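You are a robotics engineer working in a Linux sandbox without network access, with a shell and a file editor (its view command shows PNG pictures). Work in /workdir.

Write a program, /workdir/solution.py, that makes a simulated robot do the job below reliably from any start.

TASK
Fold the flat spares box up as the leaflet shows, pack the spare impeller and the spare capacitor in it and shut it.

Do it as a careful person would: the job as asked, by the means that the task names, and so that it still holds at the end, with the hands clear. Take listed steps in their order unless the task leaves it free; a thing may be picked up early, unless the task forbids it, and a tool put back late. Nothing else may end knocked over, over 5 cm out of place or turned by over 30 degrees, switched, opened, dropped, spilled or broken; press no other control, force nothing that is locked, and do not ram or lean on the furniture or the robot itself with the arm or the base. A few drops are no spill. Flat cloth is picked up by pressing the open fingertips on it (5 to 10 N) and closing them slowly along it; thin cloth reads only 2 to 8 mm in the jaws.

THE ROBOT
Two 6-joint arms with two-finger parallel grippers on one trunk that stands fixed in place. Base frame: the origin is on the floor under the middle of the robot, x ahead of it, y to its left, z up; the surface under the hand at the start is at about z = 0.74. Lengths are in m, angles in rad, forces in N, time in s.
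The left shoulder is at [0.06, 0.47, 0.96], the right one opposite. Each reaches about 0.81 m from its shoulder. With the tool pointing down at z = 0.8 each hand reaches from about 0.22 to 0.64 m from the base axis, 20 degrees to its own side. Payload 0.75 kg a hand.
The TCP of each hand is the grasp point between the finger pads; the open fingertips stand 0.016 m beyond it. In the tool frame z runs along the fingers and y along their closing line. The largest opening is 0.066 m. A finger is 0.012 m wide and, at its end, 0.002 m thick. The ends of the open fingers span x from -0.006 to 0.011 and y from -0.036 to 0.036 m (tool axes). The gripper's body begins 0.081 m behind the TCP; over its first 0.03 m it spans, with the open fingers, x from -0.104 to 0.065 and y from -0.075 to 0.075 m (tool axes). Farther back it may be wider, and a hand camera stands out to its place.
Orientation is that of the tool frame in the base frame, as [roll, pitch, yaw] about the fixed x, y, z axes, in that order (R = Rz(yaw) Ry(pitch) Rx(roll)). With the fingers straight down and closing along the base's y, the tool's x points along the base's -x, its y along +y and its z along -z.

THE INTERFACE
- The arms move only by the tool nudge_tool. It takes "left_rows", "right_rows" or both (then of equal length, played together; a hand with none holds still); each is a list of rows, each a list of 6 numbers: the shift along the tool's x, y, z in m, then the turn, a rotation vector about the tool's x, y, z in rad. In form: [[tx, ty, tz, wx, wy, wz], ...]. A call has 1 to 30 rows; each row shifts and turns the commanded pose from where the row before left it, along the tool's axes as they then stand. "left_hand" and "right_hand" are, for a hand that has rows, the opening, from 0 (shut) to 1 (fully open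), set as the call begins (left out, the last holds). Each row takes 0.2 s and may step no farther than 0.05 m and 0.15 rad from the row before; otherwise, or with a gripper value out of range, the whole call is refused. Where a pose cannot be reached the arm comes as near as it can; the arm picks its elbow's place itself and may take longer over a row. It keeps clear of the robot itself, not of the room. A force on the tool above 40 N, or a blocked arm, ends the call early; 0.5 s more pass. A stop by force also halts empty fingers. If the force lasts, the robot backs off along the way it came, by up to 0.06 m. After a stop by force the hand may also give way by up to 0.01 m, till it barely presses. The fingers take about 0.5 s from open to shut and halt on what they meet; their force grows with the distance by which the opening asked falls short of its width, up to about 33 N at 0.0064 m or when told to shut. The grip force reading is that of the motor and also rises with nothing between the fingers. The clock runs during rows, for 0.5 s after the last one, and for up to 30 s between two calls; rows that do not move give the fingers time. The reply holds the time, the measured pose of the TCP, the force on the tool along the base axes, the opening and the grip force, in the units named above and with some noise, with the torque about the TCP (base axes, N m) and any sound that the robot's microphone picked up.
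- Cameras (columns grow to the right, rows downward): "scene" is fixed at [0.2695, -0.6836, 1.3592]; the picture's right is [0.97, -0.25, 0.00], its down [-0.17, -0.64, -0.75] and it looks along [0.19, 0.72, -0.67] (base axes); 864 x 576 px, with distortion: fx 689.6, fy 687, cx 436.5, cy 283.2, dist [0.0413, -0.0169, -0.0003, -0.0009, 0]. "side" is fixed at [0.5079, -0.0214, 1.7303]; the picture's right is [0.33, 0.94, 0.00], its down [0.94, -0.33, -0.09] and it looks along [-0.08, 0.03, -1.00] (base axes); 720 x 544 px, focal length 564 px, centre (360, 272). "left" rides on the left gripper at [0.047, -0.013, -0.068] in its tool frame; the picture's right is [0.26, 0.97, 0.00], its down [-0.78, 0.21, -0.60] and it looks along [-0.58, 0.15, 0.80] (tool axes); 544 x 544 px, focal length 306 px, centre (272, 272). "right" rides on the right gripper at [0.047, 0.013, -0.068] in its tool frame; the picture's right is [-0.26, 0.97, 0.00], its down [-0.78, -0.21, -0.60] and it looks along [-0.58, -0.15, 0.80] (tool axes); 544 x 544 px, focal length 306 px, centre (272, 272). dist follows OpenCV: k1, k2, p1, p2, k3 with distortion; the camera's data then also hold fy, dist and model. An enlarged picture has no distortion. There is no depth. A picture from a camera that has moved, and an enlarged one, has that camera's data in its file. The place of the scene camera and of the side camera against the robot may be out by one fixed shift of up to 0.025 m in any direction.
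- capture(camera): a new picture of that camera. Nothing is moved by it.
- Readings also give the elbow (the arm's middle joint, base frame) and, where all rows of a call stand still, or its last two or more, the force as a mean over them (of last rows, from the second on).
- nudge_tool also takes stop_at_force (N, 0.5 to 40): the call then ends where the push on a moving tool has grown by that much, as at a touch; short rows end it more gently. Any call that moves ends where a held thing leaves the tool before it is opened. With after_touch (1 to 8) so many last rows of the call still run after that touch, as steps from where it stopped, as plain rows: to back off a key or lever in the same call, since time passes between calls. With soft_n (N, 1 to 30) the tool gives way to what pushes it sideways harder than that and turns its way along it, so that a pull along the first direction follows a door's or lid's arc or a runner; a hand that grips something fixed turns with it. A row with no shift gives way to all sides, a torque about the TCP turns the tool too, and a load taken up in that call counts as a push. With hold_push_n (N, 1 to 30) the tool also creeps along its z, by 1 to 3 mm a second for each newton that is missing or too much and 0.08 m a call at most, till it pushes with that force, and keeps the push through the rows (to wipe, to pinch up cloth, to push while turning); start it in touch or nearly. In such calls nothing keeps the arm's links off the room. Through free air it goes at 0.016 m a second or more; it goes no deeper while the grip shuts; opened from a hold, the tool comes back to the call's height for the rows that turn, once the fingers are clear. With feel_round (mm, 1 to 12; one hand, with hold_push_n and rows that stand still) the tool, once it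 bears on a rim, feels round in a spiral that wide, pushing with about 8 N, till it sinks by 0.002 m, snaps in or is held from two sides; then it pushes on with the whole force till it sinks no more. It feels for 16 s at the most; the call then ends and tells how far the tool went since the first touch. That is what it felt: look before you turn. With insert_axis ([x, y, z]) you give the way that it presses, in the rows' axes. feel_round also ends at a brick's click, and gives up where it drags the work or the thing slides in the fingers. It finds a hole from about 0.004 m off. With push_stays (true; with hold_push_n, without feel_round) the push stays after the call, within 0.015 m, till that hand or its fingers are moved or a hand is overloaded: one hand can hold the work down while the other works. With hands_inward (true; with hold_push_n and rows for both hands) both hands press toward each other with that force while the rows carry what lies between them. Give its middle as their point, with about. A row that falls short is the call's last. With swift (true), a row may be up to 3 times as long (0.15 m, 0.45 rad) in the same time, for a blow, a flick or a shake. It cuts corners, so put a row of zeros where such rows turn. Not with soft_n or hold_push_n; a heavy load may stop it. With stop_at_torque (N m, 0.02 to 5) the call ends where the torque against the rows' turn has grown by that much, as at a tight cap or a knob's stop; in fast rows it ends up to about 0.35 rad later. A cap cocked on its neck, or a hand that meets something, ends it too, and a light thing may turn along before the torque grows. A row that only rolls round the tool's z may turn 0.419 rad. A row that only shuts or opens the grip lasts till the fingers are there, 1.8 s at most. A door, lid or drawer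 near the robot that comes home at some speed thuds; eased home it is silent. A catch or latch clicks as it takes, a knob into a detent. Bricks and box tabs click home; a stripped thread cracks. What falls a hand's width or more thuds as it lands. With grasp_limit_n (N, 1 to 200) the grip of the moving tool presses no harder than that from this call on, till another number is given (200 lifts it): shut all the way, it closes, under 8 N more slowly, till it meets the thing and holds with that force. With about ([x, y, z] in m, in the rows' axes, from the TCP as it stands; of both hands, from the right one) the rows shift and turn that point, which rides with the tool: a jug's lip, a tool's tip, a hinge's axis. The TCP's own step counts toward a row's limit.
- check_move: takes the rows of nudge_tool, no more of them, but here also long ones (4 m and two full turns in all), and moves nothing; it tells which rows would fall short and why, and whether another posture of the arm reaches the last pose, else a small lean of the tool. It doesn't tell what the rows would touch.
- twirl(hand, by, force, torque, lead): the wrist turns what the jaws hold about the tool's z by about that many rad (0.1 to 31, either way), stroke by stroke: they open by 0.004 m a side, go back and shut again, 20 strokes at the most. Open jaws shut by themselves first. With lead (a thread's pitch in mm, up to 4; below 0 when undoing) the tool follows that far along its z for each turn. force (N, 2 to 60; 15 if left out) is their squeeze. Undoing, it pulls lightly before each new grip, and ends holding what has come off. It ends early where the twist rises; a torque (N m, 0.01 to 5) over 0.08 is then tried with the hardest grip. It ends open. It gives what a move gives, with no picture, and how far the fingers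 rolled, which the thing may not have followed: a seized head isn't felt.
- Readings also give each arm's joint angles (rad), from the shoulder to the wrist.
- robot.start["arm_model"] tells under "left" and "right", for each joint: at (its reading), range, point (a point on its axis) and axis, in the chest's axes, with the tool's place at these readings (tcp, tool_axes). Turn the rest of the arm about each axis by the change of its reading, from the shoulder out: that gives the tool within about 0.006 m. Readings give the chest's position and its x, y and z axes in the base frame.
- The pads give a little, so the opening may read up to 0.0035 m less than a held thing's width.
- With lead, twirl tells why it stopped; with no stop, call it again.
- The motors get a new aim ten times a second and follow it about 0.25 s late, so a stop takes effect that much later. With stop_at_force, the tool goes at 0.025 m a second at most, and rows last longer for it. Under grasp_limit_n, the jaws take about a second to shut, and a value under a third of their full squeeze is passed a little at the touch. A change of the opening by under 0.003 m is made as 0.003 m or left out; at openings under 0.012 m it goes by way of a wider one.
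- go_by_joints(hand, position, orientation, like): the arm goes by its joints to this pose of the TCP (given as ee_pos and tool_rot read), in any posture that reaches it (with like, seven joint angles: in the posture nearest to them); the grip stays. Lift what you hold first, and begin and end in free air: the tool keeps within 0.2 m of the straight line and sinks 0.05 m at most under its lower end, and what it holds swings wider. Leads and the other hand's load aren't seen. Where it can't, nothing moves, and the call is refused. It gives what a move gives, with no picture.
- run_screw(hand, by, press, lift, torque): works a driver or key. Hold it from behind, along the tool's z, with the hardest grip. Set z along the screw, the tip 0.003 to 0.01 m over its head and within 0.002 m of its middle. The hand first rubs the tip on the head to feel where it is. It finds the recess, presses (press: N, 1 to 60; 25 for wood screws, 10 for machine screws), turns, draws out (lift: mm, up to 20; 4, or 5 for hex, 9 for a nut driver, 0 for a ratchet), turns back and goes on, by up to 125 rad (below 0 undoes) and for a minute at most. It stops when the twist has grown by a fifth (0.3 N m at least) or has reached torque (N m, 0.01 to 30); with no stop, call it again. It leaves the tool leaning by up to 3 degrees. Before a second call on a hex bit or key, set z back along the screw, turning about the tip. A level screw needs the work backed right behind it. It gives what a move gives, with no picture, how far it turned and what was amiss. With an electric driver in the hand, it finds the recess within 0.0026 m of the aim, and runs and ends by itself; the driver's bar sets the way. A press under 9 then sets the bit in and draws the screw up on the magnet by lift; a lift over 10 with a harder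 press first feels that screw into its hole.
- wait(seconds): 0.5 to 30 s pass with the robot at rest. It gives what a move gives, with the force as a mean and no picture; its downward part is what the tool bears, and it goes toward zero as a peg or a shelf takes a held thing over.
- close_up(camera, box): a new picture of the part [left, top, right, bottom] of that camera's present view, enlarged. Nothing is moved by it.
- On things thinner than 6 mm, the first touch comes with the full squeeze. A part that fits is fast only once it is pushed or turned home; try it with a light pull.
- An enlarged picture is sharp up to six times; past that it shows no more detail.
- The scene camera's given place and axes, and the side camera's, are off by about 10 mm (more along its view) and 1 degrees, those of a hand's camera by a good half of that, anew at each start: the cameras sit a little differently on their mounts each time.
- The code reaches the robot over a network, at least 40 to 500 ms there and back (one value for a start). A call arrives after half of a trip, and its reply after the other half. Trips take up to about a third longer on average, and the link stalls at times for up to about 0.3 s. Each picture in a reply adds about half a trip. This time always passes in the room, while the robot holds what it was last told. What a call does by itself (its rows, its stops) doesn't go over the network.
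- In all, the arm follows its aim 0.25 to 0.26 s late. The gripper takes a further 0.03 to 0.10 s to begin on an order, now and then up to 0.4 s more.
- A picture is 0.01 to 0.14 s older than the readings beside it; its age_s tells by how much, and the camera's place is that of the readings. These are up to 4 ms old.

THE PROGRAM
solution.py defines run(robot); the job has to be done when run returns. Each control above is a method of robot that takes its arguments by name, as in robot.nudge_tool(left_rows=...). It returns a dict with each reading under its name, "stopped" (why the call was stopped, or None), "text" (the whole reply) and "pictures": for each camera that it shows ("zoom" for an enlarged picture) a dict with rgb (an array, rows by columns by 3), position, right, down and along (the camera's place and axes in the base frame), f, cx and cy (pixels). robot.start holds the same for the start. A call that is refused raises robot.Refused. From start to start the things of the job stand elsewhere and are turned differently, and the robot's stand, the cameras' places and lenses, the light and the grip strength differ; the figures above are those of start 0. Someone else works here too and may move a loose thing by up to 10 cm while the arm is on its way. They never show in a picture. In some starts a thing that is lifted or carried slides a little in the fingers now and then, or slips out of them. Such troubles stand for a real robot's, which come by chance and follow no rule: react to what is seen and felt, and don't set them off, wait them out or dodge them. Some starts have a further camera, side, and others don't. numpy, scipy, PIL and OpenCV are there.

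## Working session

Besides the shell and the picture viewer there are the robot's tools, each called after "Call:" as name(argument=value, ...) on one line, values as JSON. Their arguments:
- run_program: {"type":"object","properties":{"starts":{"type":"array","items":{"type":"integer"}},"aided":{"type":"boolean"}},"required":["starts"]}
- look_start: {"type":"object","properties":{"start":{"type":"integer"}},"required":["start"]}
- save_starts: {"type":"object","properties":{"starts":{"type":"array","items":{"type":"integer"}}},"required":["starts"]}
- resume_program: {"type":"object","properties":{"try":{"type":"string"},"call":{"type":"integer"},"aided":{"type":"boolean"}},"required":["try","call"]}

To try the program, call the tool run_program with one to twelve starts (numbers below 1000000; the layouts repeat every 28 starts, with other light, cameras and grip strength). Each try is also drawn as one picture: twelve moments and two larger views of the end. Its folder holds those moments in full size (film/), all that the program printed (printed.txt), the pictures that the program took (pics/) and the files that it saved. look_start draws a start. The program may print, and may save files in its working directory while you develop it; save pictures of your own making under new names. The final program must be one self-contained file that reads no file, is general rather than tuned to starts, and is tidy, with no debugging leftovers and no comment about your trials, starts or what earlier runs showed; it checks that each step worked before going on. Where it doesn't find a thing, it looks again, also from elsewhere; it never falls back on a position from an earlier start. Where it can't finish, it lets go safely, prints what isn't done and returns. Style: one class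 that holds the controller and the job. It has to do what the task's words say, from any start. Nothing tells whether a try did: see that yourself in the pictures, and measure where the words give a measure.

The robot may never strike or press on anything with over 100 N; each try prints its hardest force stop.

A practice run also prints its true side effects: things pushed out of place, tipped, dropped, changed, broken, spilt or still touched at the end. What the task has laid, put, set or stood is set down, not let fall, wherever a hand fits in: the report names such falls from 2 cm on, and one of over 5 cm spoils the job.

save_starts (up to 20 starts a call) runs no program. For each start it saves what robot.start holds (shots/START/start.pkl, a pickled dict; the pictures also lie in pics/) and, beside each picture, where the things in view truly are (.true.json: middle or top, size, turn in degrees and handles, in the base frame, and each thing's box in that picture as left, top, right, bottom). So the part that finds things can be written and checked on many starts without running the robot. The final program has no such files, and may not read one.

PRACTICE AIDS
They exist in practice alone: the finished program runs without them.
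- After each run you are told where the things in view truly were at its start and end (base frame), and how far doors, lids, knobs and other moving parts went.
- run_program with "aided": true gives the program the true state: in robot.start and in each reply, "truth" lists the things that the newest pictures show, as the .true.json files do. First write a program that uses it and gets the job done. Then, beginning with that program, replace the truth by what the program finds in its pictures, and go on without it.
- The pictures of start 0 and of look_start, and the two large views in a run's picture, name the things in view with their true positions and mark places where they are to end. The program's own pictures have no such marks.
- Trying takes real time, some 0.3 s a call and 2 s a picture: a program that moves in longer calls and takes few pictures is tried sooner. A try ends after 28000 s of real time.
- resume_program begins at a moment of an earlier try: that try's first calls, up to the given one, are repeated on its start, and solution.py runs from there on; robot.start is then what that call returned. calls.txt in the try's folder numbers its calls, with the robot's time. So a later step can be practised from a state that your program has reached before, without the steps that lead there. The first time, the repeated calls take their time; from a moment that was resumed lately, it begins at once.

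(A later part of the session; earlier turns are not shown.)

```bash
cd /workdir/new; cat f0_geometry.py f1_motion.py
```

```text
"""Fold the flat spares box, pack the impeller and the capacitor in it and shut it.

Lengths are in mm, forces in N, joint angles in rad and all other angles in degrees.
The job is laid out in the box frame: its origin lies under the middle of the bottom,
y points to the lid, z up and x away from the robot.
"""
import re
from collections import namedtuple
from contextlib import suppress
from itertools import product

import cv2
import numpy as np
from scipy.spatial.transform import Rotation

HANDS = ('left', 'right')
X, Y, Z = np.eye(3)
MIRROR = np.diag([1., -1., 1.])
TABLE = 740.

# The right arm; the left one is its mirror image.
SHOULDER = np.array([60., -470., 960.])
UPPER_ARM, CRANK, FOREARM, HAND = np.hypot(300, 60), np.arctan2(60, 300), 300., 200.
JOINT_STIFFNESS = np.array([200e3, 285e3, 400e3, 70e3, 300e3, 19e3])
JOINT_RANGE = np.array([[-1.5, -1., .66, -2.9, .3, -2.8], [1.5, 1.19, 2.45, 2.9, 2.1, 2.8]])
OPEN = 66.

# A fingertip in the tool frame: its end, its two corners along x and its thickness.
TIP_Z, TIP_X, TIP_THICKNESS = 16., (-1.5, 8.3), 2.3

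# The rig's errors, and their spread: each arm's joint offsets, each camera's turn and shift.
RIG = {'left': slice(0, 12), 'right': slice(12, 24), 'scene': slice(24, 30), 'side': slice(30, 36)}
RIG_SPREAD = np.r_[np.tile(np.repeat([.02, .04, .005, .8], 3), 2), np.tile(np.repeat([.02, 15.], 3), 2)]

# Poses of the right hand, mirrored for the left, that show the rig's errors: place, heading, tilts about x and y.
SURVEY = (340, -140, 250, 90, 0, 15)
CALIBRATION = ((400, 20, 130, 330, 40, 20), (340, 0, 100, 60, -20, -30), (380, -180, 160, 90, 30, 30),
               (360, -180, 130, 180, -30, -20), (320, -180, 160, 120, 40, -10), (420, -40, 100, 210, 30, 20),
               (420, -120, 130, 270, 20, -20), (380, -20, 100, 300, -20, -30))
ASIDE = (330, -340, 230, 90, 0, 0)

# The blank. A panel is (parent, point on its crease, direction away from the crease, outline).
CARD = 2.9
SIDE_X, SIDE_EDGE, EAR_Y, EAR_EDGE, WING_X = 96.5, 144., 73.3, 142.3, 92.1
FRONT_Y, TOP_Y, INNER_Y, INNER_EDGE = -76.7, -123.7, -130.4, -175.6
BACK_Y, LID_Y, FLAP_Y, FLAP_EDGE = 76.5, 123.4, 266.5, 305.
CENTRE_PANELS = {
    'base': (None, None, None, [(SIDE_X, FRONT_Y), (SIDE_X, BACK_Y)]),
    'front': ('base', (0, FRONT_Y), (0, -1), [(98, TOP_Y), (98, FRONT_Y)]),
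    'top': ('front', (0, TOP_Y), (0, -1), [(94, INNER_Y), (94, TOP_Y)]),
    'inner': ('top', (0, INNER_Y), (0, -1), [(91.2, INNER_EDGE), (94, INNER_Y)]),
    'back': ('base', (0, BACK_Y), (0, 1), [(96.7, BACK_Y), (96.7, LID_Y)]),
    'lid': ('back', (0, LID_Y), (0, 1), [(92.8, LID_Y), (92.8, FLAP_Y)]),
    'flap': ('lid', (0, FLAP_Y), (0, 1), [(87.4, FLAP_Y), (76, FLAP_EDGE)])}
PAIRED_PANELS = {
    'side': ('base', (SIDE_X, 0), (1, 0), [(SIDE_X, -EAR_Y), (SIDE_EDGE, -EAR_Y), (SIDE_EDGE, EAR_Y), (SIDE_X, EAR_Y)]),
    'front ear': ('side', (0, -EAR_Y), (0, -1),
                  [(100.4, -133), (132.2, -133), (142.2, -113), (142.2, -EAR_Y), (100.4, -EAR_Y)]),
    'back ear': ('side', (0, EAR_Y), (0, 1),
                 [(100.4, EAR_Y), (142.2, EAR_Y), (142.2, 108.4), (132, 127.6), (100.4, 127.6)]),
    'wing': ('lid', (WING_X, 0), (1, 0),
             [(92.8, 128.6), (99.3, 130.3), (110.5, 140.1), (121.8, 154.9), (131.4, 172), (131.4, 243.7), (92.8, 259.5)]),
    'tab': ('inner', None, None, [(38, -178.5), (69.5, -178.5), (70.6, INNER_EDGE), (37, INNER_EDGE)])}
NEAR, FAR = -1, 1
# The middle and the top of the double front wall, and the width of the lid's wings.
WALL_Y, WALL_TOP, WING = -73.4, 50., 39.3
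# The crease angles to which the front wall and the lid spring back when they have not caught.
FRONT_SPRUNG = {'front': 52., 'top': 54., 'inner': 63.}
LID_SPRUNG = {'back': 51., 'lid': 48., 'flap': 58.}
# The opening of the jaws that straddle the crease between the lid and its flap.
STRADDLE = 44.

# A spare: the heights between which it fills its footprint, the limits of that area, its radius, the height
# of the fingertips that grip it, the least and the most that the jaws then read, and its place along the box's x.
Spare = namedtuple('Spare', 'heights areas radius depth widths slot')
SPARES = {'impeller': Spare((10., 14.), (3200, 7600), 52., 15., (30, 41), 25.),
          'capacitor': Spare((1., 17.), (380, 1500), 24., 6., (16, 44), 57.)}
# The part of the bench that is searched for them, and the places to look down from, on the right and mirrored.
BENCH = np.array([[200, -680], [840, 680]])
LOOKOUTS = ((520, -330), (400, -450), (380, -60), (620, -220), (560, -520), (320, -260))

# Card against the bench, as a step in the logarithm of red over blue.
CARD_STEP = 0.36


def unit(vector):
    return np.asarray(vector, float) / np.linalg.norm(vector)


def spin(vector):
    """The rotation matrix of a rotation vector."""
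    return Rotation.from_rotvec(vector).as_matrix()


def unspin(rotation):
    return Rotation.from_matrix(rotation).as_rotvec()


def turn(axis, degrees):
    return spin(np.asarray(axis, float) * np.radians(degrees))


def about_y(angle):
    return np.array([[np.cos(angle), 0, np.sin(angle)], [0, 1, 0], [-np.sin(angle), 0, np.cos(angle)]])


def about_z(angle):
    return np.array([[np.cos(angle), -np.sin(angle), 0], [np.sin(angle), np.cos(angle), 0], [0, 0, 1]])


def down(heading, lean=0.):
    """The tool pointing down, its closing line at this heading, its tips leaning toward its own x."""
    closing = about_z(np.radians(heading)) @ X
    return np.column_stack([np.cross(closing, -Z), closing, -Z]) @ about_y(np.radians(lean))


def forward(hand, q):
    """Place and rotation of the tool at these joint angles."""
    forearm = about_z(q[0]) @ about_y(q[1] + q[2])
    rotation = forearm @ about_z(q[3]) @ about_y(q[4]) @ about_z(q[5])
    place = (SHOULDER + about_z(q[0]) @ about_y(q[1] + CRANK) @ Z * UPPER_ARM
             + forearm @ Z * FOREARM + rotation @ Z * HAND)
    return (MIRROR @ place, MIRROR @ rotation @ MIRROR) if hand == 'left' else (place, rotation)


def inverse(hand, place, rotation, near=None):
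    """Joint angles for a tool pose: with the wrist bent down, or else nearest to the given ones."""
    if hand == 'left':
        place, rotation = MIRROR @ place, MIRROR @ rotation @ MIRROR
    wrist = place - rotation @ Z * HAND - SHOULDER
    reach = np.linalg.norm(wrist)
    if reach >= UPPER_ARM + FOREARM:
        raise RuntimeError(f'the {hand} hand cannot reach far enough')
    pan, slope = np.arctan2(wrist[1], wrist[0]), np.arctan2(np.hypot(*wrist[:2]), wrist[2])
    upper = slope - np.arccos((UPPER_ARM ** 2 + reach ** 2 - FOREARM ** 2) / (2 * UPPER_ARM * reach))
    lower = slope + np.arccos((FOREARM ** 2 + reach ** 2 - UPPER_ARM ** 2) / (2 * FOREARM * reach))
    rest = (about_z(pan) @ about_y(lower)).T @ rotation
    both = [np.array([pan, upper - CRANK, lower - upper + CRANK, np.arctan2(s * rest[1, 2], s * rest[0, 2]),
                      s * np.arccos(np.clip(rest[2, 2], -1, 1)), np.arctan2(s * rest[2, 1], -s * rest[2, 0])])
            for s in (1, -1)]
    if near is None:
        return both[0]
    return min((q + 2 * np.pi * np.round((near - q) / (2 * np.pi)) for q in both), key=lambda q: np.abs(q - near).sum())


def list_panels():
    """All panels, parents first; those that come in pairs are named (kind, NEAR or FAR)."""
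    panels = {name: (*crease, np.array(half + [(-x, y) for x, y in half[::-1]], float))
              for name, (*crease, half) in CENTRE_PANELS.items()}
    for side in (NEAR, FAR):
        for kind, (parent, point, away, outline) in PAIRED_PANELS.items():
            flip = np.array([side, 1.])
            panels[kind, side] = ((parent, side) if parent in PAIRED_PANELS else parent,
                                  point and flip * point, away and flip * away, flip * outline)
    return panels


PANELS = list_panels()


def fold(angles):
    """For each panel the rotation and shift that take it from the flat blank to these crease angles."""
    placed = {}
    for name, (parent, point, away, _) in PANELS.items():
        rotation, shift = placed[parent] if parent else (np.eye(3), np.zeros(3))
        if angles.get(name):
            pivot, bend = np.r_[point, CARD / 2], turn([away[1], -away[0], 0], angles[name])
            rotation, shift = rotation @ bend, shift + rotation @ (pivot - bend @ pivot)
        placed[name] = rotation, shift
    return placed


def sample_edges():
    """Points every 5 mm along the panels' edges, in pairs for the two faces: panel, place, direction."""
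    rows = []
    for index, (*_, outline) in enumerate(PANELS.values()):
        for a, b in zip(outline, np.roll(outline, -1, 0)):
            count = int(np.linalg.norm(b - a) / 5)
            rows += [(index, *(a + (b - a) * (k + .5) / count), z, *unit(b - a), 0)
                     for k in range(count) for z in (0, CARD)]
    rows = np.array(rows)
    return rows[:, 0].astype(int), rows[:, 1:4], rows[:, 4:]


EDGE_PANEL, EDGE_POINT, EDGE_DIRECTION = sample_edges()


def edges(angles):
    """The edge samples and their directions at these crease angles."""
    rotations, shifts = (np.array(part)[EDGE_PANEL] for part in zip(*fold(angles).values()))
    return np.einsum('nij,nj->ni', rotations, EDGE_POINT) + shifts, np.einsum('nij,nj->ni', rotations, EDGE_DIRECTION)


def slabs(angles):
    """The corners of each panel at these crease angles."""
    return [np.array([(x, y, z) for z in (0, CARD) for x, y in PANELS[name][3]]) @ rotation.T + shift
            for name, (rotation, shift) in fold(angles).items()]


def finger_edges(gap):
    """Points on the outlines of the fingers in the tool frame, their directions and points further in."""
    points, directions = [], []
    for side in (1, -1):
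        inner, outer = side * gap / 2, side * (gap / 2 + TIP_THICKNESS)
        for start, direction, steps in (((TIP_X[0], inner), (-.347, side * .093, -1), np.linspace(2, 35, 12)),
                                        ((TIP_X[1], outer), (.208, side * .416, -1), np.linspace(2, 35, 12)),
                                        ((TIP_X[1], inner), (-1, 0, 0), np.linspace(1.2, 8.6, 10))):
            points += [np.r_[start, TIP_Z] + step * np.array(direction) for step in steps]
            directions += [unit(direction)] * len(steps)
    points = np.array(points)
    inside = np.c_[0 * points[:, 0], np.sign(points[:, 1]) * (gap / 2 + 1.75 + (TIP_Z - points[:, 2]) / 4), points[:, 2] - 3]
    return points, np.array(directions), inside


def project(picture, points):
    """Pixels of points that are given in the frame of the picture's camera."""
    depth = np.maximum(points[..., 2], 1.)
    a, b = points[..., 0] / depth, points[..., 1] / depth
    if picture.get('dist') is not None:
        k1, k2, p1, p2, k3 = picture['dist']
        r = np.minimum(a * a + b * b, 1.5)
        gain = 1 + k1 * r + k2 * r ** 2 + k3 * r ** 3
        a, b = a * gain + 2 * p1 * a * b + p2 * (r + 2 * a * a), b * gain + p1 * (r + 2 * b * b) + 2 * p2 * a * b
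    return np.stack([picture['cx'] - .5 + picture['f'] * a, picture['cy'] - .5 + picture.get('fy', picture['f']) * b], -1)


def across(picture, points, directions):
    """Unit normals, in the picture, of edges through these points."""
    along = project(picture, points + .1 * directions) - project(picture, points)
    return np.c_[-along[:, 1], along[:, 0]] / (np.linalg.norm(along, axis=1, keepdims=True) + 1e-12)


def sample(image, pixels):
    """Values of a one-channel image between its pixels; 0 outside it."""
    flat = pixels.reshape(-1, 2).astype('f4')
    grid = np.vstack([flat, np.zeros((-len(flat) % 1024 + 1024, 2), 'f4')]).reshape(-1, 1024, 2)
    return cv2.remap(image, grid, None, cv2.INTER_LINEAR).ravel()[:len(flat)].reshape(pixels.shape[:-1])


def falling_edges(image, pixels, normals, width):
    """Where the image falls most steeply along each normal, within so many pixels, and by how much."""
    steps = np.arange(-width - 1, width + 1.1, .5)
    values = sample(image, pixels[:, None] + steps[:, None] * normals[:, None])
    fall, steps = values[:, :-4] - values[:, 4:], steps[2:-2]
    best = np.argmax(fall * np.exp(-.3 * (steps / width) ** 2), 1)
    peak = fall[np.arange(len(best)), best]
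    weight = np.clip(fall - .6 * peak[:, None], 0, None) * (np.abs(steps - steps[best, None]) < 2)
    return pixels + normals * ((weight * steps).sum(1) / (weight.sum(1) + 1e-9))[:, None], peak


def silhouette(picture, bodies):
    """A mask of convex bodies whose corners are given in the camera's frame."""
    mask, nearest = np.zeros(picture['rgb'].shape[:2], 'u1'), 15.
    for corners in bodies:
        ahead, behind = corners[corners[:, 2] >= nearest], corners[corners[:, 2] < nearest]
        if len(ahead):
            part = (ahead[:, None, 2:] - nearest) / (ahead[:, None, 2:] - behind[:, 2:])
            cut = (ahead[:, None] + (behind - ahead[:, None]) * part).reshape(-1, 3)
            pixels = np.clip(project(picture, np.vstack([ahead, cut])), -1e5, 1e5)
            cv2.fillConvexPoly(mask, cv2.convexHull(np.round(pixels * 16).astype('i4')), 1, shift=4)
    return mask.astype('f4')


class BoxPacker:
    """Calibrates the arms on the blank, tracks the box in the cameras and does the job."""

    def __init__(self, robot):
        self.robot, self.reply = robot, robot.start
        self.cameras = [name for name in RIG if name in HANDS or name in robot.start['pictures']]
        self.rig, self.rig_weight = np.zeros(36), np.diag(RIG_SPREAD ** -2)
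        # The box frame is left-handed when the lid lies on the right, so that one plan serves both ways.
        self.origin, self.axes, self.angles, self.table = np.array([420., -60., TABLE]), np.eye(3), {}, TABLE
        self.front, self.rear, self.handed = 'right', 'left', np.eye(3)
        self.tip = {hand: self.fingertip() for hand in HANDS}
        self.joints, self.command, self.trailing, self.force = {}, {}, {}, {}
        self.asked, self.last_seen = {hand: OPEN for hand in HANDS}, {}

    # ------------------------------------------------------------------ moving

    def call(self, control, **arguments):
        reply = getattr(self.robot, control)(**arguments)
        if 'left_ee_pos' in reply:
            self.reply = reply
        return reply

    def gap(self, hand):
        return self.reply[hand + '_finger_gap'] * 1000

    def push(self, hand):
        """The force on the tool, in the box frame."""
        return self.axes.T @ self.reply[hand + '_force']

    def reading(self, hand):
        """The pose of the tool as the robot reads it."""
        return (np.array(self.reply[hand + '_ee_pos']) * 1000,
                Rotation.from_euler('xyz', self.reply[hand + '_tool_rot']).as_matrix())

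    def read_joints(self, hand):
        return inverse(hand, *self.reading(hand), np.delete(self.reply[hand + '_joint angles'], 2))

    @staticmethod
    def fingertip(y=0., x=sum(TIP_X) / 2):
        """A point at the end of the fingers, in the tool frame."""
        return np.array([x, y, TIP_Z])

    def pose(self, hand, q):
        """The true place of the hand's working tip and the rotation of its tool, in the box frame."""
        place, rotation = forward(hand, q + self.rig[RIG[hand]][:6])
        rotation = self.axes.T @ rotation @ self.handed
        return self.axes.T @ (place - self.origin) + rotation @ self.tip[hand], rotation

    def aim(self, hand):
        return self.pose(hand, self.joints[hand])

    def place(self, hand):
        """Where the working tip has got to."""
        return self.pose(hand, self.read_joints(hand))[0]

    def solve(self, hand, place, rotation, near=None):
        """The joint readings at which the working tip truly has this pose."""
        offsets = self.rig[RIG[hand]][:6]
        return inverse(hand, self.origin + self.axes @ (place - rotation @ self.tip[hand]),
                       self.axes @ rotation @ self.handed, None if near is None else near + offsets) - offsets

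    def reaches(self, hand, place, rotation):
        """Whether the arm gets to this pose with its joints well inside their ranges."""
        try:
            q = self.solve(hand, place, rotation)
        except RuntimeError:
            return False
        return (JOINT_RANGE[0] < q).all() and (q < JOINT_RANGE[1]).all()

    def from_bench(self, place, rotation):
        """A pose in the robot's base frame, in the box frame."""
        return self.axes.T @ (place - self.origin), self.axes.T @ rotation @ self.handed

    def restart(self, hand):
        """Set the robot's command to where the arm stands, backing off first if that is too near the robot's body."""
        for _ in range(4):
            q = self.read_joints(hand)
            place, rotation = forward(hand, q)
            try:
                self.call('go_by_joints', hand=hand, position=(place / 1000).tolist(), like=np.insert(q, 2, 0).tolist(),
                          orientation=Rotation.from_matrix(rotation).as_euler('xyz').tolist())
            except self.robot.Refused:
                self.call('nudge_tool', **{hand + '_rows': [[*(rotation.T @ (.008, 0, .012)), 0, 0, 0]]})
                continue
            self.joints[hand], self.command[hand] = q, (place, rotation)
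            self.trailing[hand], self.force[hand] = np.zeros(6), np.zeros(3)
            return
        raise RuntimeError(f'the {hand} arm is stuck')

    def lead(self, hand, q, force):
        """The pose to command so that the soft arm comes to q and pushes with this force."""
        self.trailing[hand] = np.clip(self.trailing[hand] + (q - self.joints[hand]) / .002, -1, 1)
        self.joints[hand], self.force[hand] = q, force
        place, rotation = forward('right', q)
        outward = about_z(q[0]) @ X
        wrist = (place - rotation @ Z * HAND - SHOULDER) @ outward / 1000
        overhang = rotation @ Z @ outward * HAND / 1000
        sag = np.array([0, 55 * wrist + 20 * overhang - 2.5, 5.3, -1.5, 1, 0]) / 1000
        friction = np.array([3, 4.5 + 35 * wrist, 9.3, 2.5, 6.2, 3.2]) / 1000
        levers = (np.array([forward(hand, q + step)[0] for step in np.eye(6) * 1e-5]) - forward(hand, q)[0]) / 1e-5
        return forward(hand, q + self.trailing[hand] * friction - sag + levers @ self.axes @ force / JOINT_STIFFNESS)

    def rows_along(self, paths):
        """The rows that take the hands along their paths, and for each row the step that it belongs to."""
        rows, owners = {hand: [] for hand in paths}, []
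        for index, steps in enumerate(zip(*paths.values())):
            shifts = {}
            for hand, (q, force) in zip(paths, steps):
                (place, rotation), goal = self.command[hand], self.lead(hand, q, force)
                shifts[hand] = rotation.T @ (goal[0] - place) / 1000, unspin(rotation.T @ goal[1])
                self.command[hand] = goal
            parts = 1 + int(max(max(np.linalg.norm(v) / .049, np.linalg.norm(w) / .148) for v, w in shifts.values()))
            owners += [index] * parts
            for hand, (v, w) in shifts.items():
                rows[hand] += [(np.r_[spin(w * k / parts).T @ v, w] / parts).tolist() for k in range(parts)]
        return rows, owners

    def follow(self, paths, gaps, **options):
        """Run equally long paths of (joint angles, force). Returns whether they ran to their end.

        Card that slides out from between open fingers stops the robot as a lost load would; the paths then go on.
        """
        rows, owners = self.rows_along(paths)
        self.asked.update(gaps)
        openings = {hand + '_hand': gap / OPEN for hand, gap in gaps.items()}
        for first in range(0, len(owners), 30):
            reply = self.call('nudge_tool', **{hand + '_rows': r[first:first + 30] for hand, r in rows.items()}, **openings, **options)
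            if reply['stopped'] or 'out of reach' in reply['text']:
                for hand in HANDS:
                    self.restart(hand)
                lost = re.search(r'row (\d+) \((\w+) hand\): the held thing left', reply['stopped'] or '')
                if not lost or self.asked[lost[2]] == 0:
                    return False
                done = owners[min(first + int(lost[1]), len(owners) - 1)]
                return self.follow({hand: path[done:] for hand, path in paths.items()}, gaps, **options)
        return True

    def move(self, goals, gaps=None, step=25., stay=0, **options):
        """Move working tips in straight lines through their goals, each (place, rotation, force).

        What is None or left out of a goal is kept. The force is what the tip exerts on top of holding its place.
        """
        count = max(map(len, goals.values()))
        now = {hand: (*self.aim(hand), self.force[hand]) for hand in goals}
        near, paths = dict(self.joints), {hand: [] for hand in goals}
        for k in range(count):
            ahead = {hand: [old if new is None else np.asarray(new, float)
                            for old, new in zip(now[hand], (*way[min(k, len(way) - 1)], None, None, None))]
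                     for hand, way in goals.items()}
            turns = {hand: unspin(now[hand][1].T @ ahead[hand][1]) for hand in goals}
            parts = 1 + int(max(max(np.linalg.norm(ahead[hand][0] - now[hand][0]) / step,
                                    np.linalg.norm(turns[hand]) / .14) for hand in goals))
            for hand in goals:
                (place, rotation, force), (end, _, end_force) = now[hand], ahead[hand]
                for part in np.arange(1, parts + 1) / parts:
                    near[hand] = self.solve(hand, place + (end - place) * part, rotation @ spin(turns[hand] * part), near[hand])
                    paths[hand].append((near[hand], force + (end_force - force) * part))
            now = ahead
        return self.follow({hand: path + path[-1:] * stay for hand, path in paths.items()}, gaps or {}, **options)

    def go(self, hand, *goals, gap=None, **options):
        """The same for one hand."""
        return self.move({hand: goals or [()]}, None if gap is None else {hand: gap}, **options)

    def swing(self, goals, gaps=None):
        """Go through free air by the joints, to a (place, rotation) for each hand."""
        self.swing_joints({hand: self.solve(hand, np.asarray(place, float), rotation)
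                           for hand, (place, rotation) in goals.items()}, gaps)

    def swing_joints(self, ends, gaps=None):
        parts = 1 + int(max(np.max(np.abs(q - self.joints[hand]) / [.08, .08, .1, .14, .14, .14]) for hand, q in ends.items()))
        paths = {hand: [(step, np.zeros(3)) for step in np.linspace(self.joints[hand], q, parts + 1)[1:]]
                 for hand, q in ends.items()}
        if not self.follow(paths, gaps or {}):
            raise RuntimeError('an arm was stopped on its way')

    @staticmethod
    def posture(x, y, z, heading, about_x, about_y):
        """Joint angles, the same for either arm, of a pose of the right hand over the bench."""
        return inverse('right', np.array([x, y, TABLE + z]), turn(X, about_x) @ turn(Y, about_y) @ down(heading))
```

```bash
cd /workdir/new; cat f2_sight.py f3_hands.py
```

```text
    # ------------------------------------------------------------------ seeing

    def camera(self, view):
        """The true place and axes (right, down, along) of the camera that took a view."""
        errors, (place, axes) = self.rig[RIG[view['camera']]], view['mount']
        place, axes = place + errors[-3:], spin(errors[-6:-3]) @ axes
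        if view['camera'] in HANDS:
            tool, rotation = forward(view['camera'], view['joints'] + errors[:6])
            place, axes = tool + rotation @ place, rotation @ axes
        return place + view['slack'][3:], spin(view['slack'][:3]) @ axes

    def to_camera(self, view):
        """The rotation and shift from the box frame to the camera's."""
        place, axes = self.camera(view)
        return axes.T @ self.axes, axes.T @ (self.origin - place)

    def as_view(self, camera, picture):
        """A picture with its camera's given mount, on the tool or in the room."""
        u, _, v = np.linalg.svd(np.column_stack([picture['right'], picture['down'], picture['along']]))
        view = dict(picture, camera=camera, slack=np.zeros(6), mount=(np.array(picture['position']) * 1000, u @ v))
        if camera in HANDS:
            place, rotation = self.reading(camera)
            view.update(joints=self.read_joints(camera), mount=(rotation.T @ (view['mount'][0] - place), rotation.T @ u @ v))
        return view

    def view(self, camera, whole=False):
        """A new view; a fixed camera zooms in on the box. What is too dark to judge, as the robot, is masked."""
        if camera in HANDS or whole:
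            picture = self.call('capture', camera=camera)['pictures'][camera]
        else:
            first = self.as_view(camera, self.robot.start['pictures'][camera])
            rotation, shift = self.to_camera(first)
            pixels = project(first, np.vstack(slabs(self.angles)) @ rotation.T + shift)
            margin, size = 40 * first['f'] / shift[2], first['rgb'].shape[1::-1]
            window = np.r_[np.clip(pixels.min(0) - margin, 0, np.subtract(size, 40)), np.clip(pixels.max(0) + margin, 40, size)]
            picture = self.call('close_up', camera=camera, box=window.astype(int).tolist())['pictures']['zoom']
        return self.with_maps(self.as_view(camera, picture))

    def with_maps(self, view):
        rgb = cv2.GaussianBlur(view['rgb'].astype('f4'), (0, 0), .8)
        view['light'], view['warmth'] = rgb.mean(2), np.log((rgb[..., 0] + 8) / (rgb[..., 2] + 8))
        inside = self.box_mask(view) > 0
        inside |= inside.sum() < 500
        card = view['warmth'] > np.percentile(view['warmth'][inside], 85) - CARD_STEP / 2
        lit = card | (view['light'] > .45 * np.percentile(view['light'][card & inside], 60))
        lit = cv2.morphologyEx(lit.astype('f4'), cv2.MORPH_CLOSE, np.ones((13, 13), 'u1'))
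        view['usable'] = cv2.erode(lit, np.ones((5, 5), 'u1'), borderValue=0)
        return view

    def box_mask(self, view):
        rotation, shift = self.to_camera(view)
        return silhouette(view, [corners @ rotation.T + shift for corners in slabs(self.angles)])

    def outline(self, view):
        """The edge samples that should show against the bench: index, pixel, outward normal, pixels per mm."""
        rotation, shift = self.to_camera(view)
        points, directions = edges(self.angles)
        points, directions = points @ rotation.T + shift, directions @ rotation.T
        mask, pixels, normals = self.box_mask(view), project(view, points), across(view, points, directions)
        contrast = sample(mask, pixels - 1.3 * normals) - sample(mask, pixels + 1.3 * normals)
        normals *= np.sign(contrast)[:, None]
        scale = view['f'] / np.maximum(points[:, 2], 25)
        seen = (np.abs(contrast) > .55) & (points[:, 2] > 25) & (sample(1 - mask, pixels + normals * 2) > .5)
        seen &= np.abs((directions * points).sum(1)) < .95 * np.linalg.norm(points, axis=1)
        for distance in (3, 6):
            seen &= sample(mask, pixels + normals * scale[:, None] * distance) < .5
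        lower_is_outer = ((pixels[::2] - pixels[1::2]) * (normals[::2] + normals[1::2])).sum(1) > 0
        both = seen[::2] & seen[1::2]
        seen[::2] &= ~both | lower_is_outer
        seen[1::2] &= ~both | ~lower_is_outer
        index = np.flatnonzero(seen)
        return index, pixels[index], normals[index], scale[index]

    @staticmethod
    def contrast(view, inner, outer):
        """How well pairs of pixels look like card and bench, from -0.3 for no step to 0.7."""
        step = np.clip((sample(view['warmth'], inner) - sample(view['warmth'], outer)) / CARD_STEP, 0, 1)
        return (step - .3) * sample(view['usable'], inner) * sample(view['usable'], outer)

    def search(self, views, reach, sweep, pitch):
        """Slide the box up to reach and turn it up to sweep, to where its outline fits the views best."""
        steps = np.arange(-(reach // pitch), reach // pitch + 1) * pitch
        shifts = np.stack(np.meshgrid(steps, steps, [0.]), -1).reshape(-1, 1, 3)
        yaws = np.linspace(-sweep, sweep, 2 * int(2.6 * sweep / pitch) + 1)
        middle, scores = edges(self.angles)[0].mean(0) * (X + Y), np.zeros((len(yaws), len(shifts)))
        for view in views:
            index, _, normals, _ = (part[::2 if pitch < 6 else 3] for part in self.outline(view))
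            rotation, shift = self.to_camera(view)
            points = edges(self.angles)[0][index] - middle
            outward = np.c_[normals, 0 * index] @ rotation * max(.8 * pitch, 2.)
            places = ((middle + shifts) @ rotation.T + shift).astype('f4')
            for k, yaw in enumerate(yaws):
                inner, outer = (project(view, ((points + side * outward) @ (rotation @ turn(Z, yaw)).T).astype('f4') + places)
                                for side in (-1, 1))
                scores[k] += self.contrast(view, inner, outer).sum(1)
        scores -= (shifts[:, 0] ** 2).sum(1) / reach ** 2 + (yaws[:, None] / sweep) ** 2
        k, j = np.unravel_index(scores.argmax(), scores.shape)
        self.origin = self.origin + self.axes @ (middle + shifts[j, 0] - turn(Z, yaws[k]) @ middle)
        self.axes = self.axes @ turn(Z, yaws[k])

    def search_angle(self, views, name, spread):
        """Set one crease to the angle, near the expected one, at which the outline fits best."""
        expected, scores = self.angles.get(name, 0.), {}
        for change in np.linspace(-2.5 * spread, 2.5 * spread, 2 * int(2.5 * spread / 3) + 1):
            self.angles[name] = expected + change
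            scores[expected + change] = -(change / spread) ** 2
            for view in views:
                _, pixels, normals, scale = self.outline(view)
                step = normals * scale[:, None] * 1.5
                scores[expected + change] += self.contrast(view, pixels - step, pixels + step).sum()
        self.angles[name] = max(scores, key=scores.get)

    def match(self, view, width):
        """The outline's samples that have an edge of card near by: index, that edge's pixel, normal."""
        index, pixels, normals, _ = self.outline(view)
        usable = sample(view['usable'], pixels[:, None] + np.linspace(-width - 1, width + 1, 7)[:, None] * normals[:, None])
        usable = usable.min(1, initial=1) > .5
        targets, fall = falling_edges(view['warmth'], pixels, normals, width)
        found = usable & (fall > .16 * CARD_STEP)
        view['tested'] = usable.sum()
        return index[found], targets[found], normals[found]

    def camera_motions(self, view):
        """How the view's camera turns and shifts with each error of the rig."""
        motions, (place, axes) = np.zeros((36, 6)), self.camera(view)
        for k in range(36)[RIG[view['camera']]]:
            self.rig[k] += 1e-5
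            moved, turned = self.camera(view)
            self.rig[k] -= 1e-5
            motions[k] = np.r_[unspin(turned @ axes.T), moved - place] / 1e-5
        return motions

    def fit(self, views, spread, creases=None, slack=(.003, .7), widths=(10, 6, 4, 2.5), learn=False):
        """Fit the box's pose and the given creases, and with learn the rig too, to the edges in the views.

        spread holds the expected errors of tilt, yaw (rad), place and height; creases those of their angles;
        slack those of each single view. Returns the standard errors of the pose and of the creases.
        """
        creases = creases or {}
        origin, axes, angles, rig = self.origin, self.axes, dict(self.angles), self.rig.copy()
        first_rig = 6 + len(creases)
        first_slack = first_rig + 36
        prior = np.diag(np.r_[np.repeat(spread, [2, 1, 2, 1]), list(creases.values()), np.full(36, 1e-9),
                              np.tile(np.repeat(slack, 3), len(views))] ** -2.)
        if learn:
            prior[first_rig:first_slack, first_rig:first_slack] = self.rig_weight
        change = np.r_[np.zeros(first_slack), np.ravel([view['slack'] for view in views])]
        for width in widths:
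            matches = [self.match(view, width) for view in views]
            for _ in range(2):
                weight, pull = prior.copy(), prior @ change
                points = edges(self.angles)[0]
                bends = [(edges({**self.angles, name: self.angles.get(name, 0) + .01})[0] - points) / .01 for name in creases]
                for k, (view, (index, targets, normals)) in enumerate(zip(views, matches)):
                    place, camera_axes = self.camera(view)
                    levers = points[index] @ self.axes.T
                    rays = levers + self.origin - place
                    misses = [((project(view, (rays + step) @ camera_axes) - targets) * normals).sum(1)
                              for step in (0, .01 * X, .01 * Y, .01 * Z)]
                    miss, slope = misses[0], (np.array(misses[1:]) - misses[0]).T / .01
                    rows = np.zeros((len(index), len(change)))
                    rows[:, :6] = np.c_[np.cross(levers, slope), slope]
                    for j, bend in enumerate(bends):
                        rows[:, 6 + j] = (bend[index] @ self.axes.T * slope).sum(1)
                    by_camera = -np.c_[np.cross(rays, slope), slope]
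                    rows[:, first_slack + 6 * k:][:, :6] = by_camera
                    if learn:
                        rows[:, first_rig:first_slack] = by_camera @ self.camera_motions(view).T
                    trust = 1 / (1 + (4 * miss / width) ** 2) / (width / 2) ** 2
                    weight += rows.T @ (rows * trust[:, None])
                    pull += rows.T @ (trust * miss)
                    view['fitted'] = (np.abs(miss) < 1.5).sum()
                change -= np.linalg.solve(weight, pull)
                self.axes, self.origin = spin(change[:3]) @ axes, origin + change[3:6]
                self.angles.update({name: angles.get(name, 0) + bend for name, bend in zip(creases, change[6:])})
                self.rig = rig + change[first_rig:first_slack]
                for view, own in zip(views, change[first_slack:].reshape(-1, 6)):
                    view['slack'] = own.copy()
        errors = np.linalg.inv(weight)
        if learn:
            self.rig_weight = np.linalg.inv(errors[first_rig:first_slack, first_rig:first_slack])
        return np.sqrt(np.diag(errors))[:first_rig]

    def fit_mount(self, view):
        """The turn and shift of a hand's camera on its mount, from how it sees the open fingers."""
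        shade = -np.log(view['light'] + 25)
        points, directions, inside = finger_edges(self.gap(view['camera']))
        place, axes = view['mount']
        normals = across(view, (points - place) @ axes, directions @ axes)
        normals *= np.sign(((project(view, (points - place) @ axes) - project(view, (inside - place) @ axes)) * normals).sum(1))[:, None]

        def pixels(error):
            return project(view, (points - place - error[3:]) @ spin(error[:3]) @ axes)

        steps = np.arange(-18., 18.1)
        shifts = np.stack(np.meshgrid(steps, steps, steps[::2]), -1).reshape(-1, 1, 3) @ axes.T
        tried, soft = project(view, (points - place - shifts) @ axes), cv2.GaussianBlur(shade, (0, 0), 1.3)
        shown = sample(np.ones_like(shade), tried + 6) * sample(np.ones_like(shade), tried - 6)
        scores = (np.clip(sample(soft, tried - 3 * normals) - sample(soft, tried + 3 * normals), -.2, .5) * shown).sum(1)
        error, prior = np.r_[0, 0, 0, shifts[scores.argmax(), 0]], np.diag(np.repeat([.006, 6.], 3) ** -2.)
        for width in (10, 6, 4, 3):
            targets, fall = falling_edges(shade, pixels(error), normals, width)
            found = (fall > .12) & (sample(np.ones_like(shade), targets + width + 2) * sample(np.ones_like(shade), targets - width - 2) > .9)
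            for _ in range(3):
                misses = [((pixels(error + step) - targets) * normals).sum(1)[found] for step in (np.zeros(6), *np.eye(6) * 1e-5)]
                rows, trust = (np.array(misses[1:]) - misses[0]).T / 1e-5, 1 / (1 + (4 * misses[0] / width) ** 2)
                error = error - np.linalg.solve(rows.T @ (rows * trust[:, None]) + prior, rows.T @ (trust * misses[0]) + prior @ error)
        return error

    def calibrate(self, views, reach):
        """Learn the rig's errors from views of the flat blank, after lining each view up by itself."""
        origin, axes = self.origin, self.axes
        for view in views:
            place, camera_axes = self.camera(view)
            self.search([view], reach, reach / 5, 3.)
            back = axes @ self.axes.T
            view['slack'] = np.r_[unspin(back), origin + back @ (place - self.origin) - place]
            self.origin, self.axes = origin, axes
            self.fit([view], (1e-6,) * 4, slack=(.05, 20.), widths=(14, 10, 7, 5, 3))
        good = [view for view in views if view['fitted'] > max(35, .7 * view['tested'])]
        if any(sum(view['camera'] == hand for view in good) < 3 for hand in HANDS):
            return False
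        self.fit(good, (1e-4, .2, 50., 2.), widths=(4, 4, 3, 2.5), learn=True)
        return self.fits(good) and max(np.linalg.norm(view['slack'][3:]) for view in good) < 3

    @staticmethod
    def fits(views):
        return sum(view['fitted'] for view in views) > max(50, .7 * sum(view['tested'] for view in views))

    def survey(self):
        """Views from all cameras, with the hands high over the bench."""
        self.swing_joints({hand: self.posture(*SURVEY) for hand in HANDS}, {hand: OPEN for hand in HANDS})
        return [self.view(camera, whole=True) for camera in self.cameras]

    def find_blank(self):
        """Find the flat blank, learn the rig's errors on it and see which hand stands at which end."""
        for hand in HANDS:
            self.restart(hand)
        for _ in range(3):
            self.rig, self.rig_weight = np.zeros(36), np.diag(RIG_SPREAD ** -2)
            self.origin, self.axes = np.array([420., -60., TABLE]), np.eye(3)
            views = self.survey()
            self.search(views, 220., 180., 12.)
            self.search(views, 18., 5., 3.)
            views = [view for view in views if view['camera'] in HANDS]
            for hand, other in (HANDS, HANDS[::-1]):
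                self.swing_joints({hand: self.posture(*SURVEY), other: self.posture(*ASIDE)})
                for pose in CALIBRATION:
                    self.swing_joints({hand: self.posture(*pose)})
                    views.append(self.view(hand))
                self.rig[RIG[hand]][6:] = np.median([self.fit_mount(view) for view in views[-5:]], 0)
                self.swing_joints({hand: self.posture(*ASIDE)})
            self.swing_joints({hand: self.posture(*ASIDE) for hand in HANDS})
            if self.calibrate(views + [self.view(camera) for camera in self.cameras if camera not in HANDS], 42.):
                break
        else:
            raise RuntimeError('the flat blank was not found')
        self.table = self.origin[2]
        if self.axes[1, 1] < 0:
            self.axes = self.axes @ np.diag([-1., 1., 1.])
            self.front, self.rear, self.handed = 'left', 'right', MIRROR

    def track(self, views, creases, reach):
        """Update the box's pose and the named creases from views, or leave all as it was if they do not fit."""
        before = self.origin, self.axes, dict(self.angles)
        if reach > 30:
            self.search(views, reach, 30., 10.)
        self.search(views, 16., 5., 2.5)
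        for name, spread in creases.items():
            if spread > 4:
                self.search_angle(views, name, spread)
        errors = self.fit(views, (.005, .03, 5., 1.), {name: min(spread, 5.) for name, spread in creases.items()})
        if not self.fits(views) or errors[2] > .008 or errors[3:5].max() > 1.3:
            self.origin, self.axes, self.angles = before
            return False
        self.origin[2] = self.table
        self.axes = spin(np.cross(self.axes[:, 2], Z)) @ self.axes
        return True

    def track_either(self, views, creases, otherwise, reach):
        """Track the box as it is expected and, if other crease angles are given, as those; keep the better fit."""
        start, fits = (self.origin, self.axes, self.angles), []
        for angles in ({}, otherwise) if otherwise else ({},):
            self.origin, self.axes, self.angles = *start[:2], {**start[2], **angles}
            for view in views:
                view['slack'] = np.zeros(6)
            if self.track(views, {**creases, **dict.fromkeys(angles, 9.)}, reach):
                fits.append((sum(3 * view['fitted'] - 2 * view['tested'] for view in views), (self.origin, self.axes, self.angles)))
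        self.origin, self.axes, self.angles = max(fits, key=lambda fit: fit[0])[1] if fits else start
        return bool(fits)

    def locate(self, creases=None, otherwise=None, retreat=True):
        """Look for the box where it is expected, then farther off, then, if the hands may leave, from above.

        creases names the angles to be measured, each with its expected error; otherwise gives the angles
        at which they stand if the last step failed. Returns whether the box was seen from where the hands were.
        """
        creases = {**{name: 2. for name, angle in self.angles.items() if angle}, **(creases or {})}
        if self.track_either([self.view(camera) for camera in self.cameras], creases, otherwise, 0):
            return True
        if self.track_either([self.view(camera, whole=True) for camera in self.cameras], creases, otherwise, 120.):
            return True
        if not retreat:
            return False
        self.move({hand: [(self.aim(hand)[0] * (X + Y) + Z * max(130, self.aim(hand)[0][2]),)] for hand in HANDS})
        views = self.survey()
        for reach, doubt in ((0, 1), (120., 1), (120., 4)):
            if self.track_either(views, {name: min(doubt * spread, 30) for name, spread in creases.items()}, otherwise, reach):
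                return False
        raise RuntimeError('the box is not where or as it should be')
    # ------------------------------------------------------------------ small skills

    def approach(self, goals, gaps=None, creases=None):
        """Bring hands to poses over the box, and aim again after a fresh look."""
        for _ in range(3):
            self.swing(goals, gaps)
            if self.locate(creases) and all(np.linalg.norm(self.aim(hand)[0] - place) < 15 for hand, (place, _) in goals.items()):
                return
        raise RuntimeError('the box could not be seen from the working pose')

    def park(self, hand):
        self.swing({hand: ((-60, 300, 170), down(0, -10)) if hand == self.rear else ((-60, -230, 170), down(180, -10))})

    def rise(self, hand, height=80., gap=None):
        """Take the force off a hand and lift it straight up."""
        place = self.aim(hand)[0]
        self.go(hand, (place + 4 * Z, None, (0, 0, 0)), (place + height * Z,), gap=gap)

    def press(self, hand, force):
        """Trim the downward push of a hand that rests on the box."""
        for _ in range(3):
            missing = force - (self.push(hand)[2] - 4)
            if abs(missing) < 3:
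                return
            self.go(hand, (None, None, self.force[hand] - Z * np.clip(missing, -8, 9)))

    def hold_down(self, hand, spot, rotation, force, gap=OPEN, height=CARD, look=True):
        """Pin the box to the bench with both open fingertips."""
        self.tip[hand] = self.fingertip(x=TIP_X[int(rotation[2, 0] < 0)])
        (self.approach if look else self.swing)({hand: ((*spot, max(85, height + 45)), rotation)}, {hand: gap})
        self.go(hand, ((*spot, height + 9), rotation))
        self.go(hand, ((*spot, height), rotation, -7 * Z), step=3)
        self.press(hand, force)

    def way_to(self, x, y, yaw=0.):
        """The shift and turn, in the box frame, that bring the box to this place and yaw on the bench."""
        square = self.axes.T @ self.handed @ turn(Z, yaw)
        return (self.axes.T @ (self.handed @ [x, y, self.table] - self.origin),
                np.degrees(np.arctan2(square[1, 0], square[0, 0])))

    def expect(self, shift, angle):
        """Note that the box has been moved by this much."""
        self.origin, self.axes = self.origin + self.axes @ shift, self.axes @ turn(Z, angle)

    def carry(self, hand, *goal):
        """Slide the box that the hand holds to a place on the bench."""
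        (shift, angle), (place, rotation) = self.way_to(*goal), self.aim(hand)
        if self.go(hand, *[(shift * k + turn(Z, angle * k) @ place, turn(Z, angle * k) @ rotation)
                           for k in np.linspace(0, 1, 5 + int(abs(angle) / 8))[1:]], step=12):
            self.expect(shift, angle)

    def holds_card(self, hand):
        return .8 < self.gap(hand) < 4.5
```

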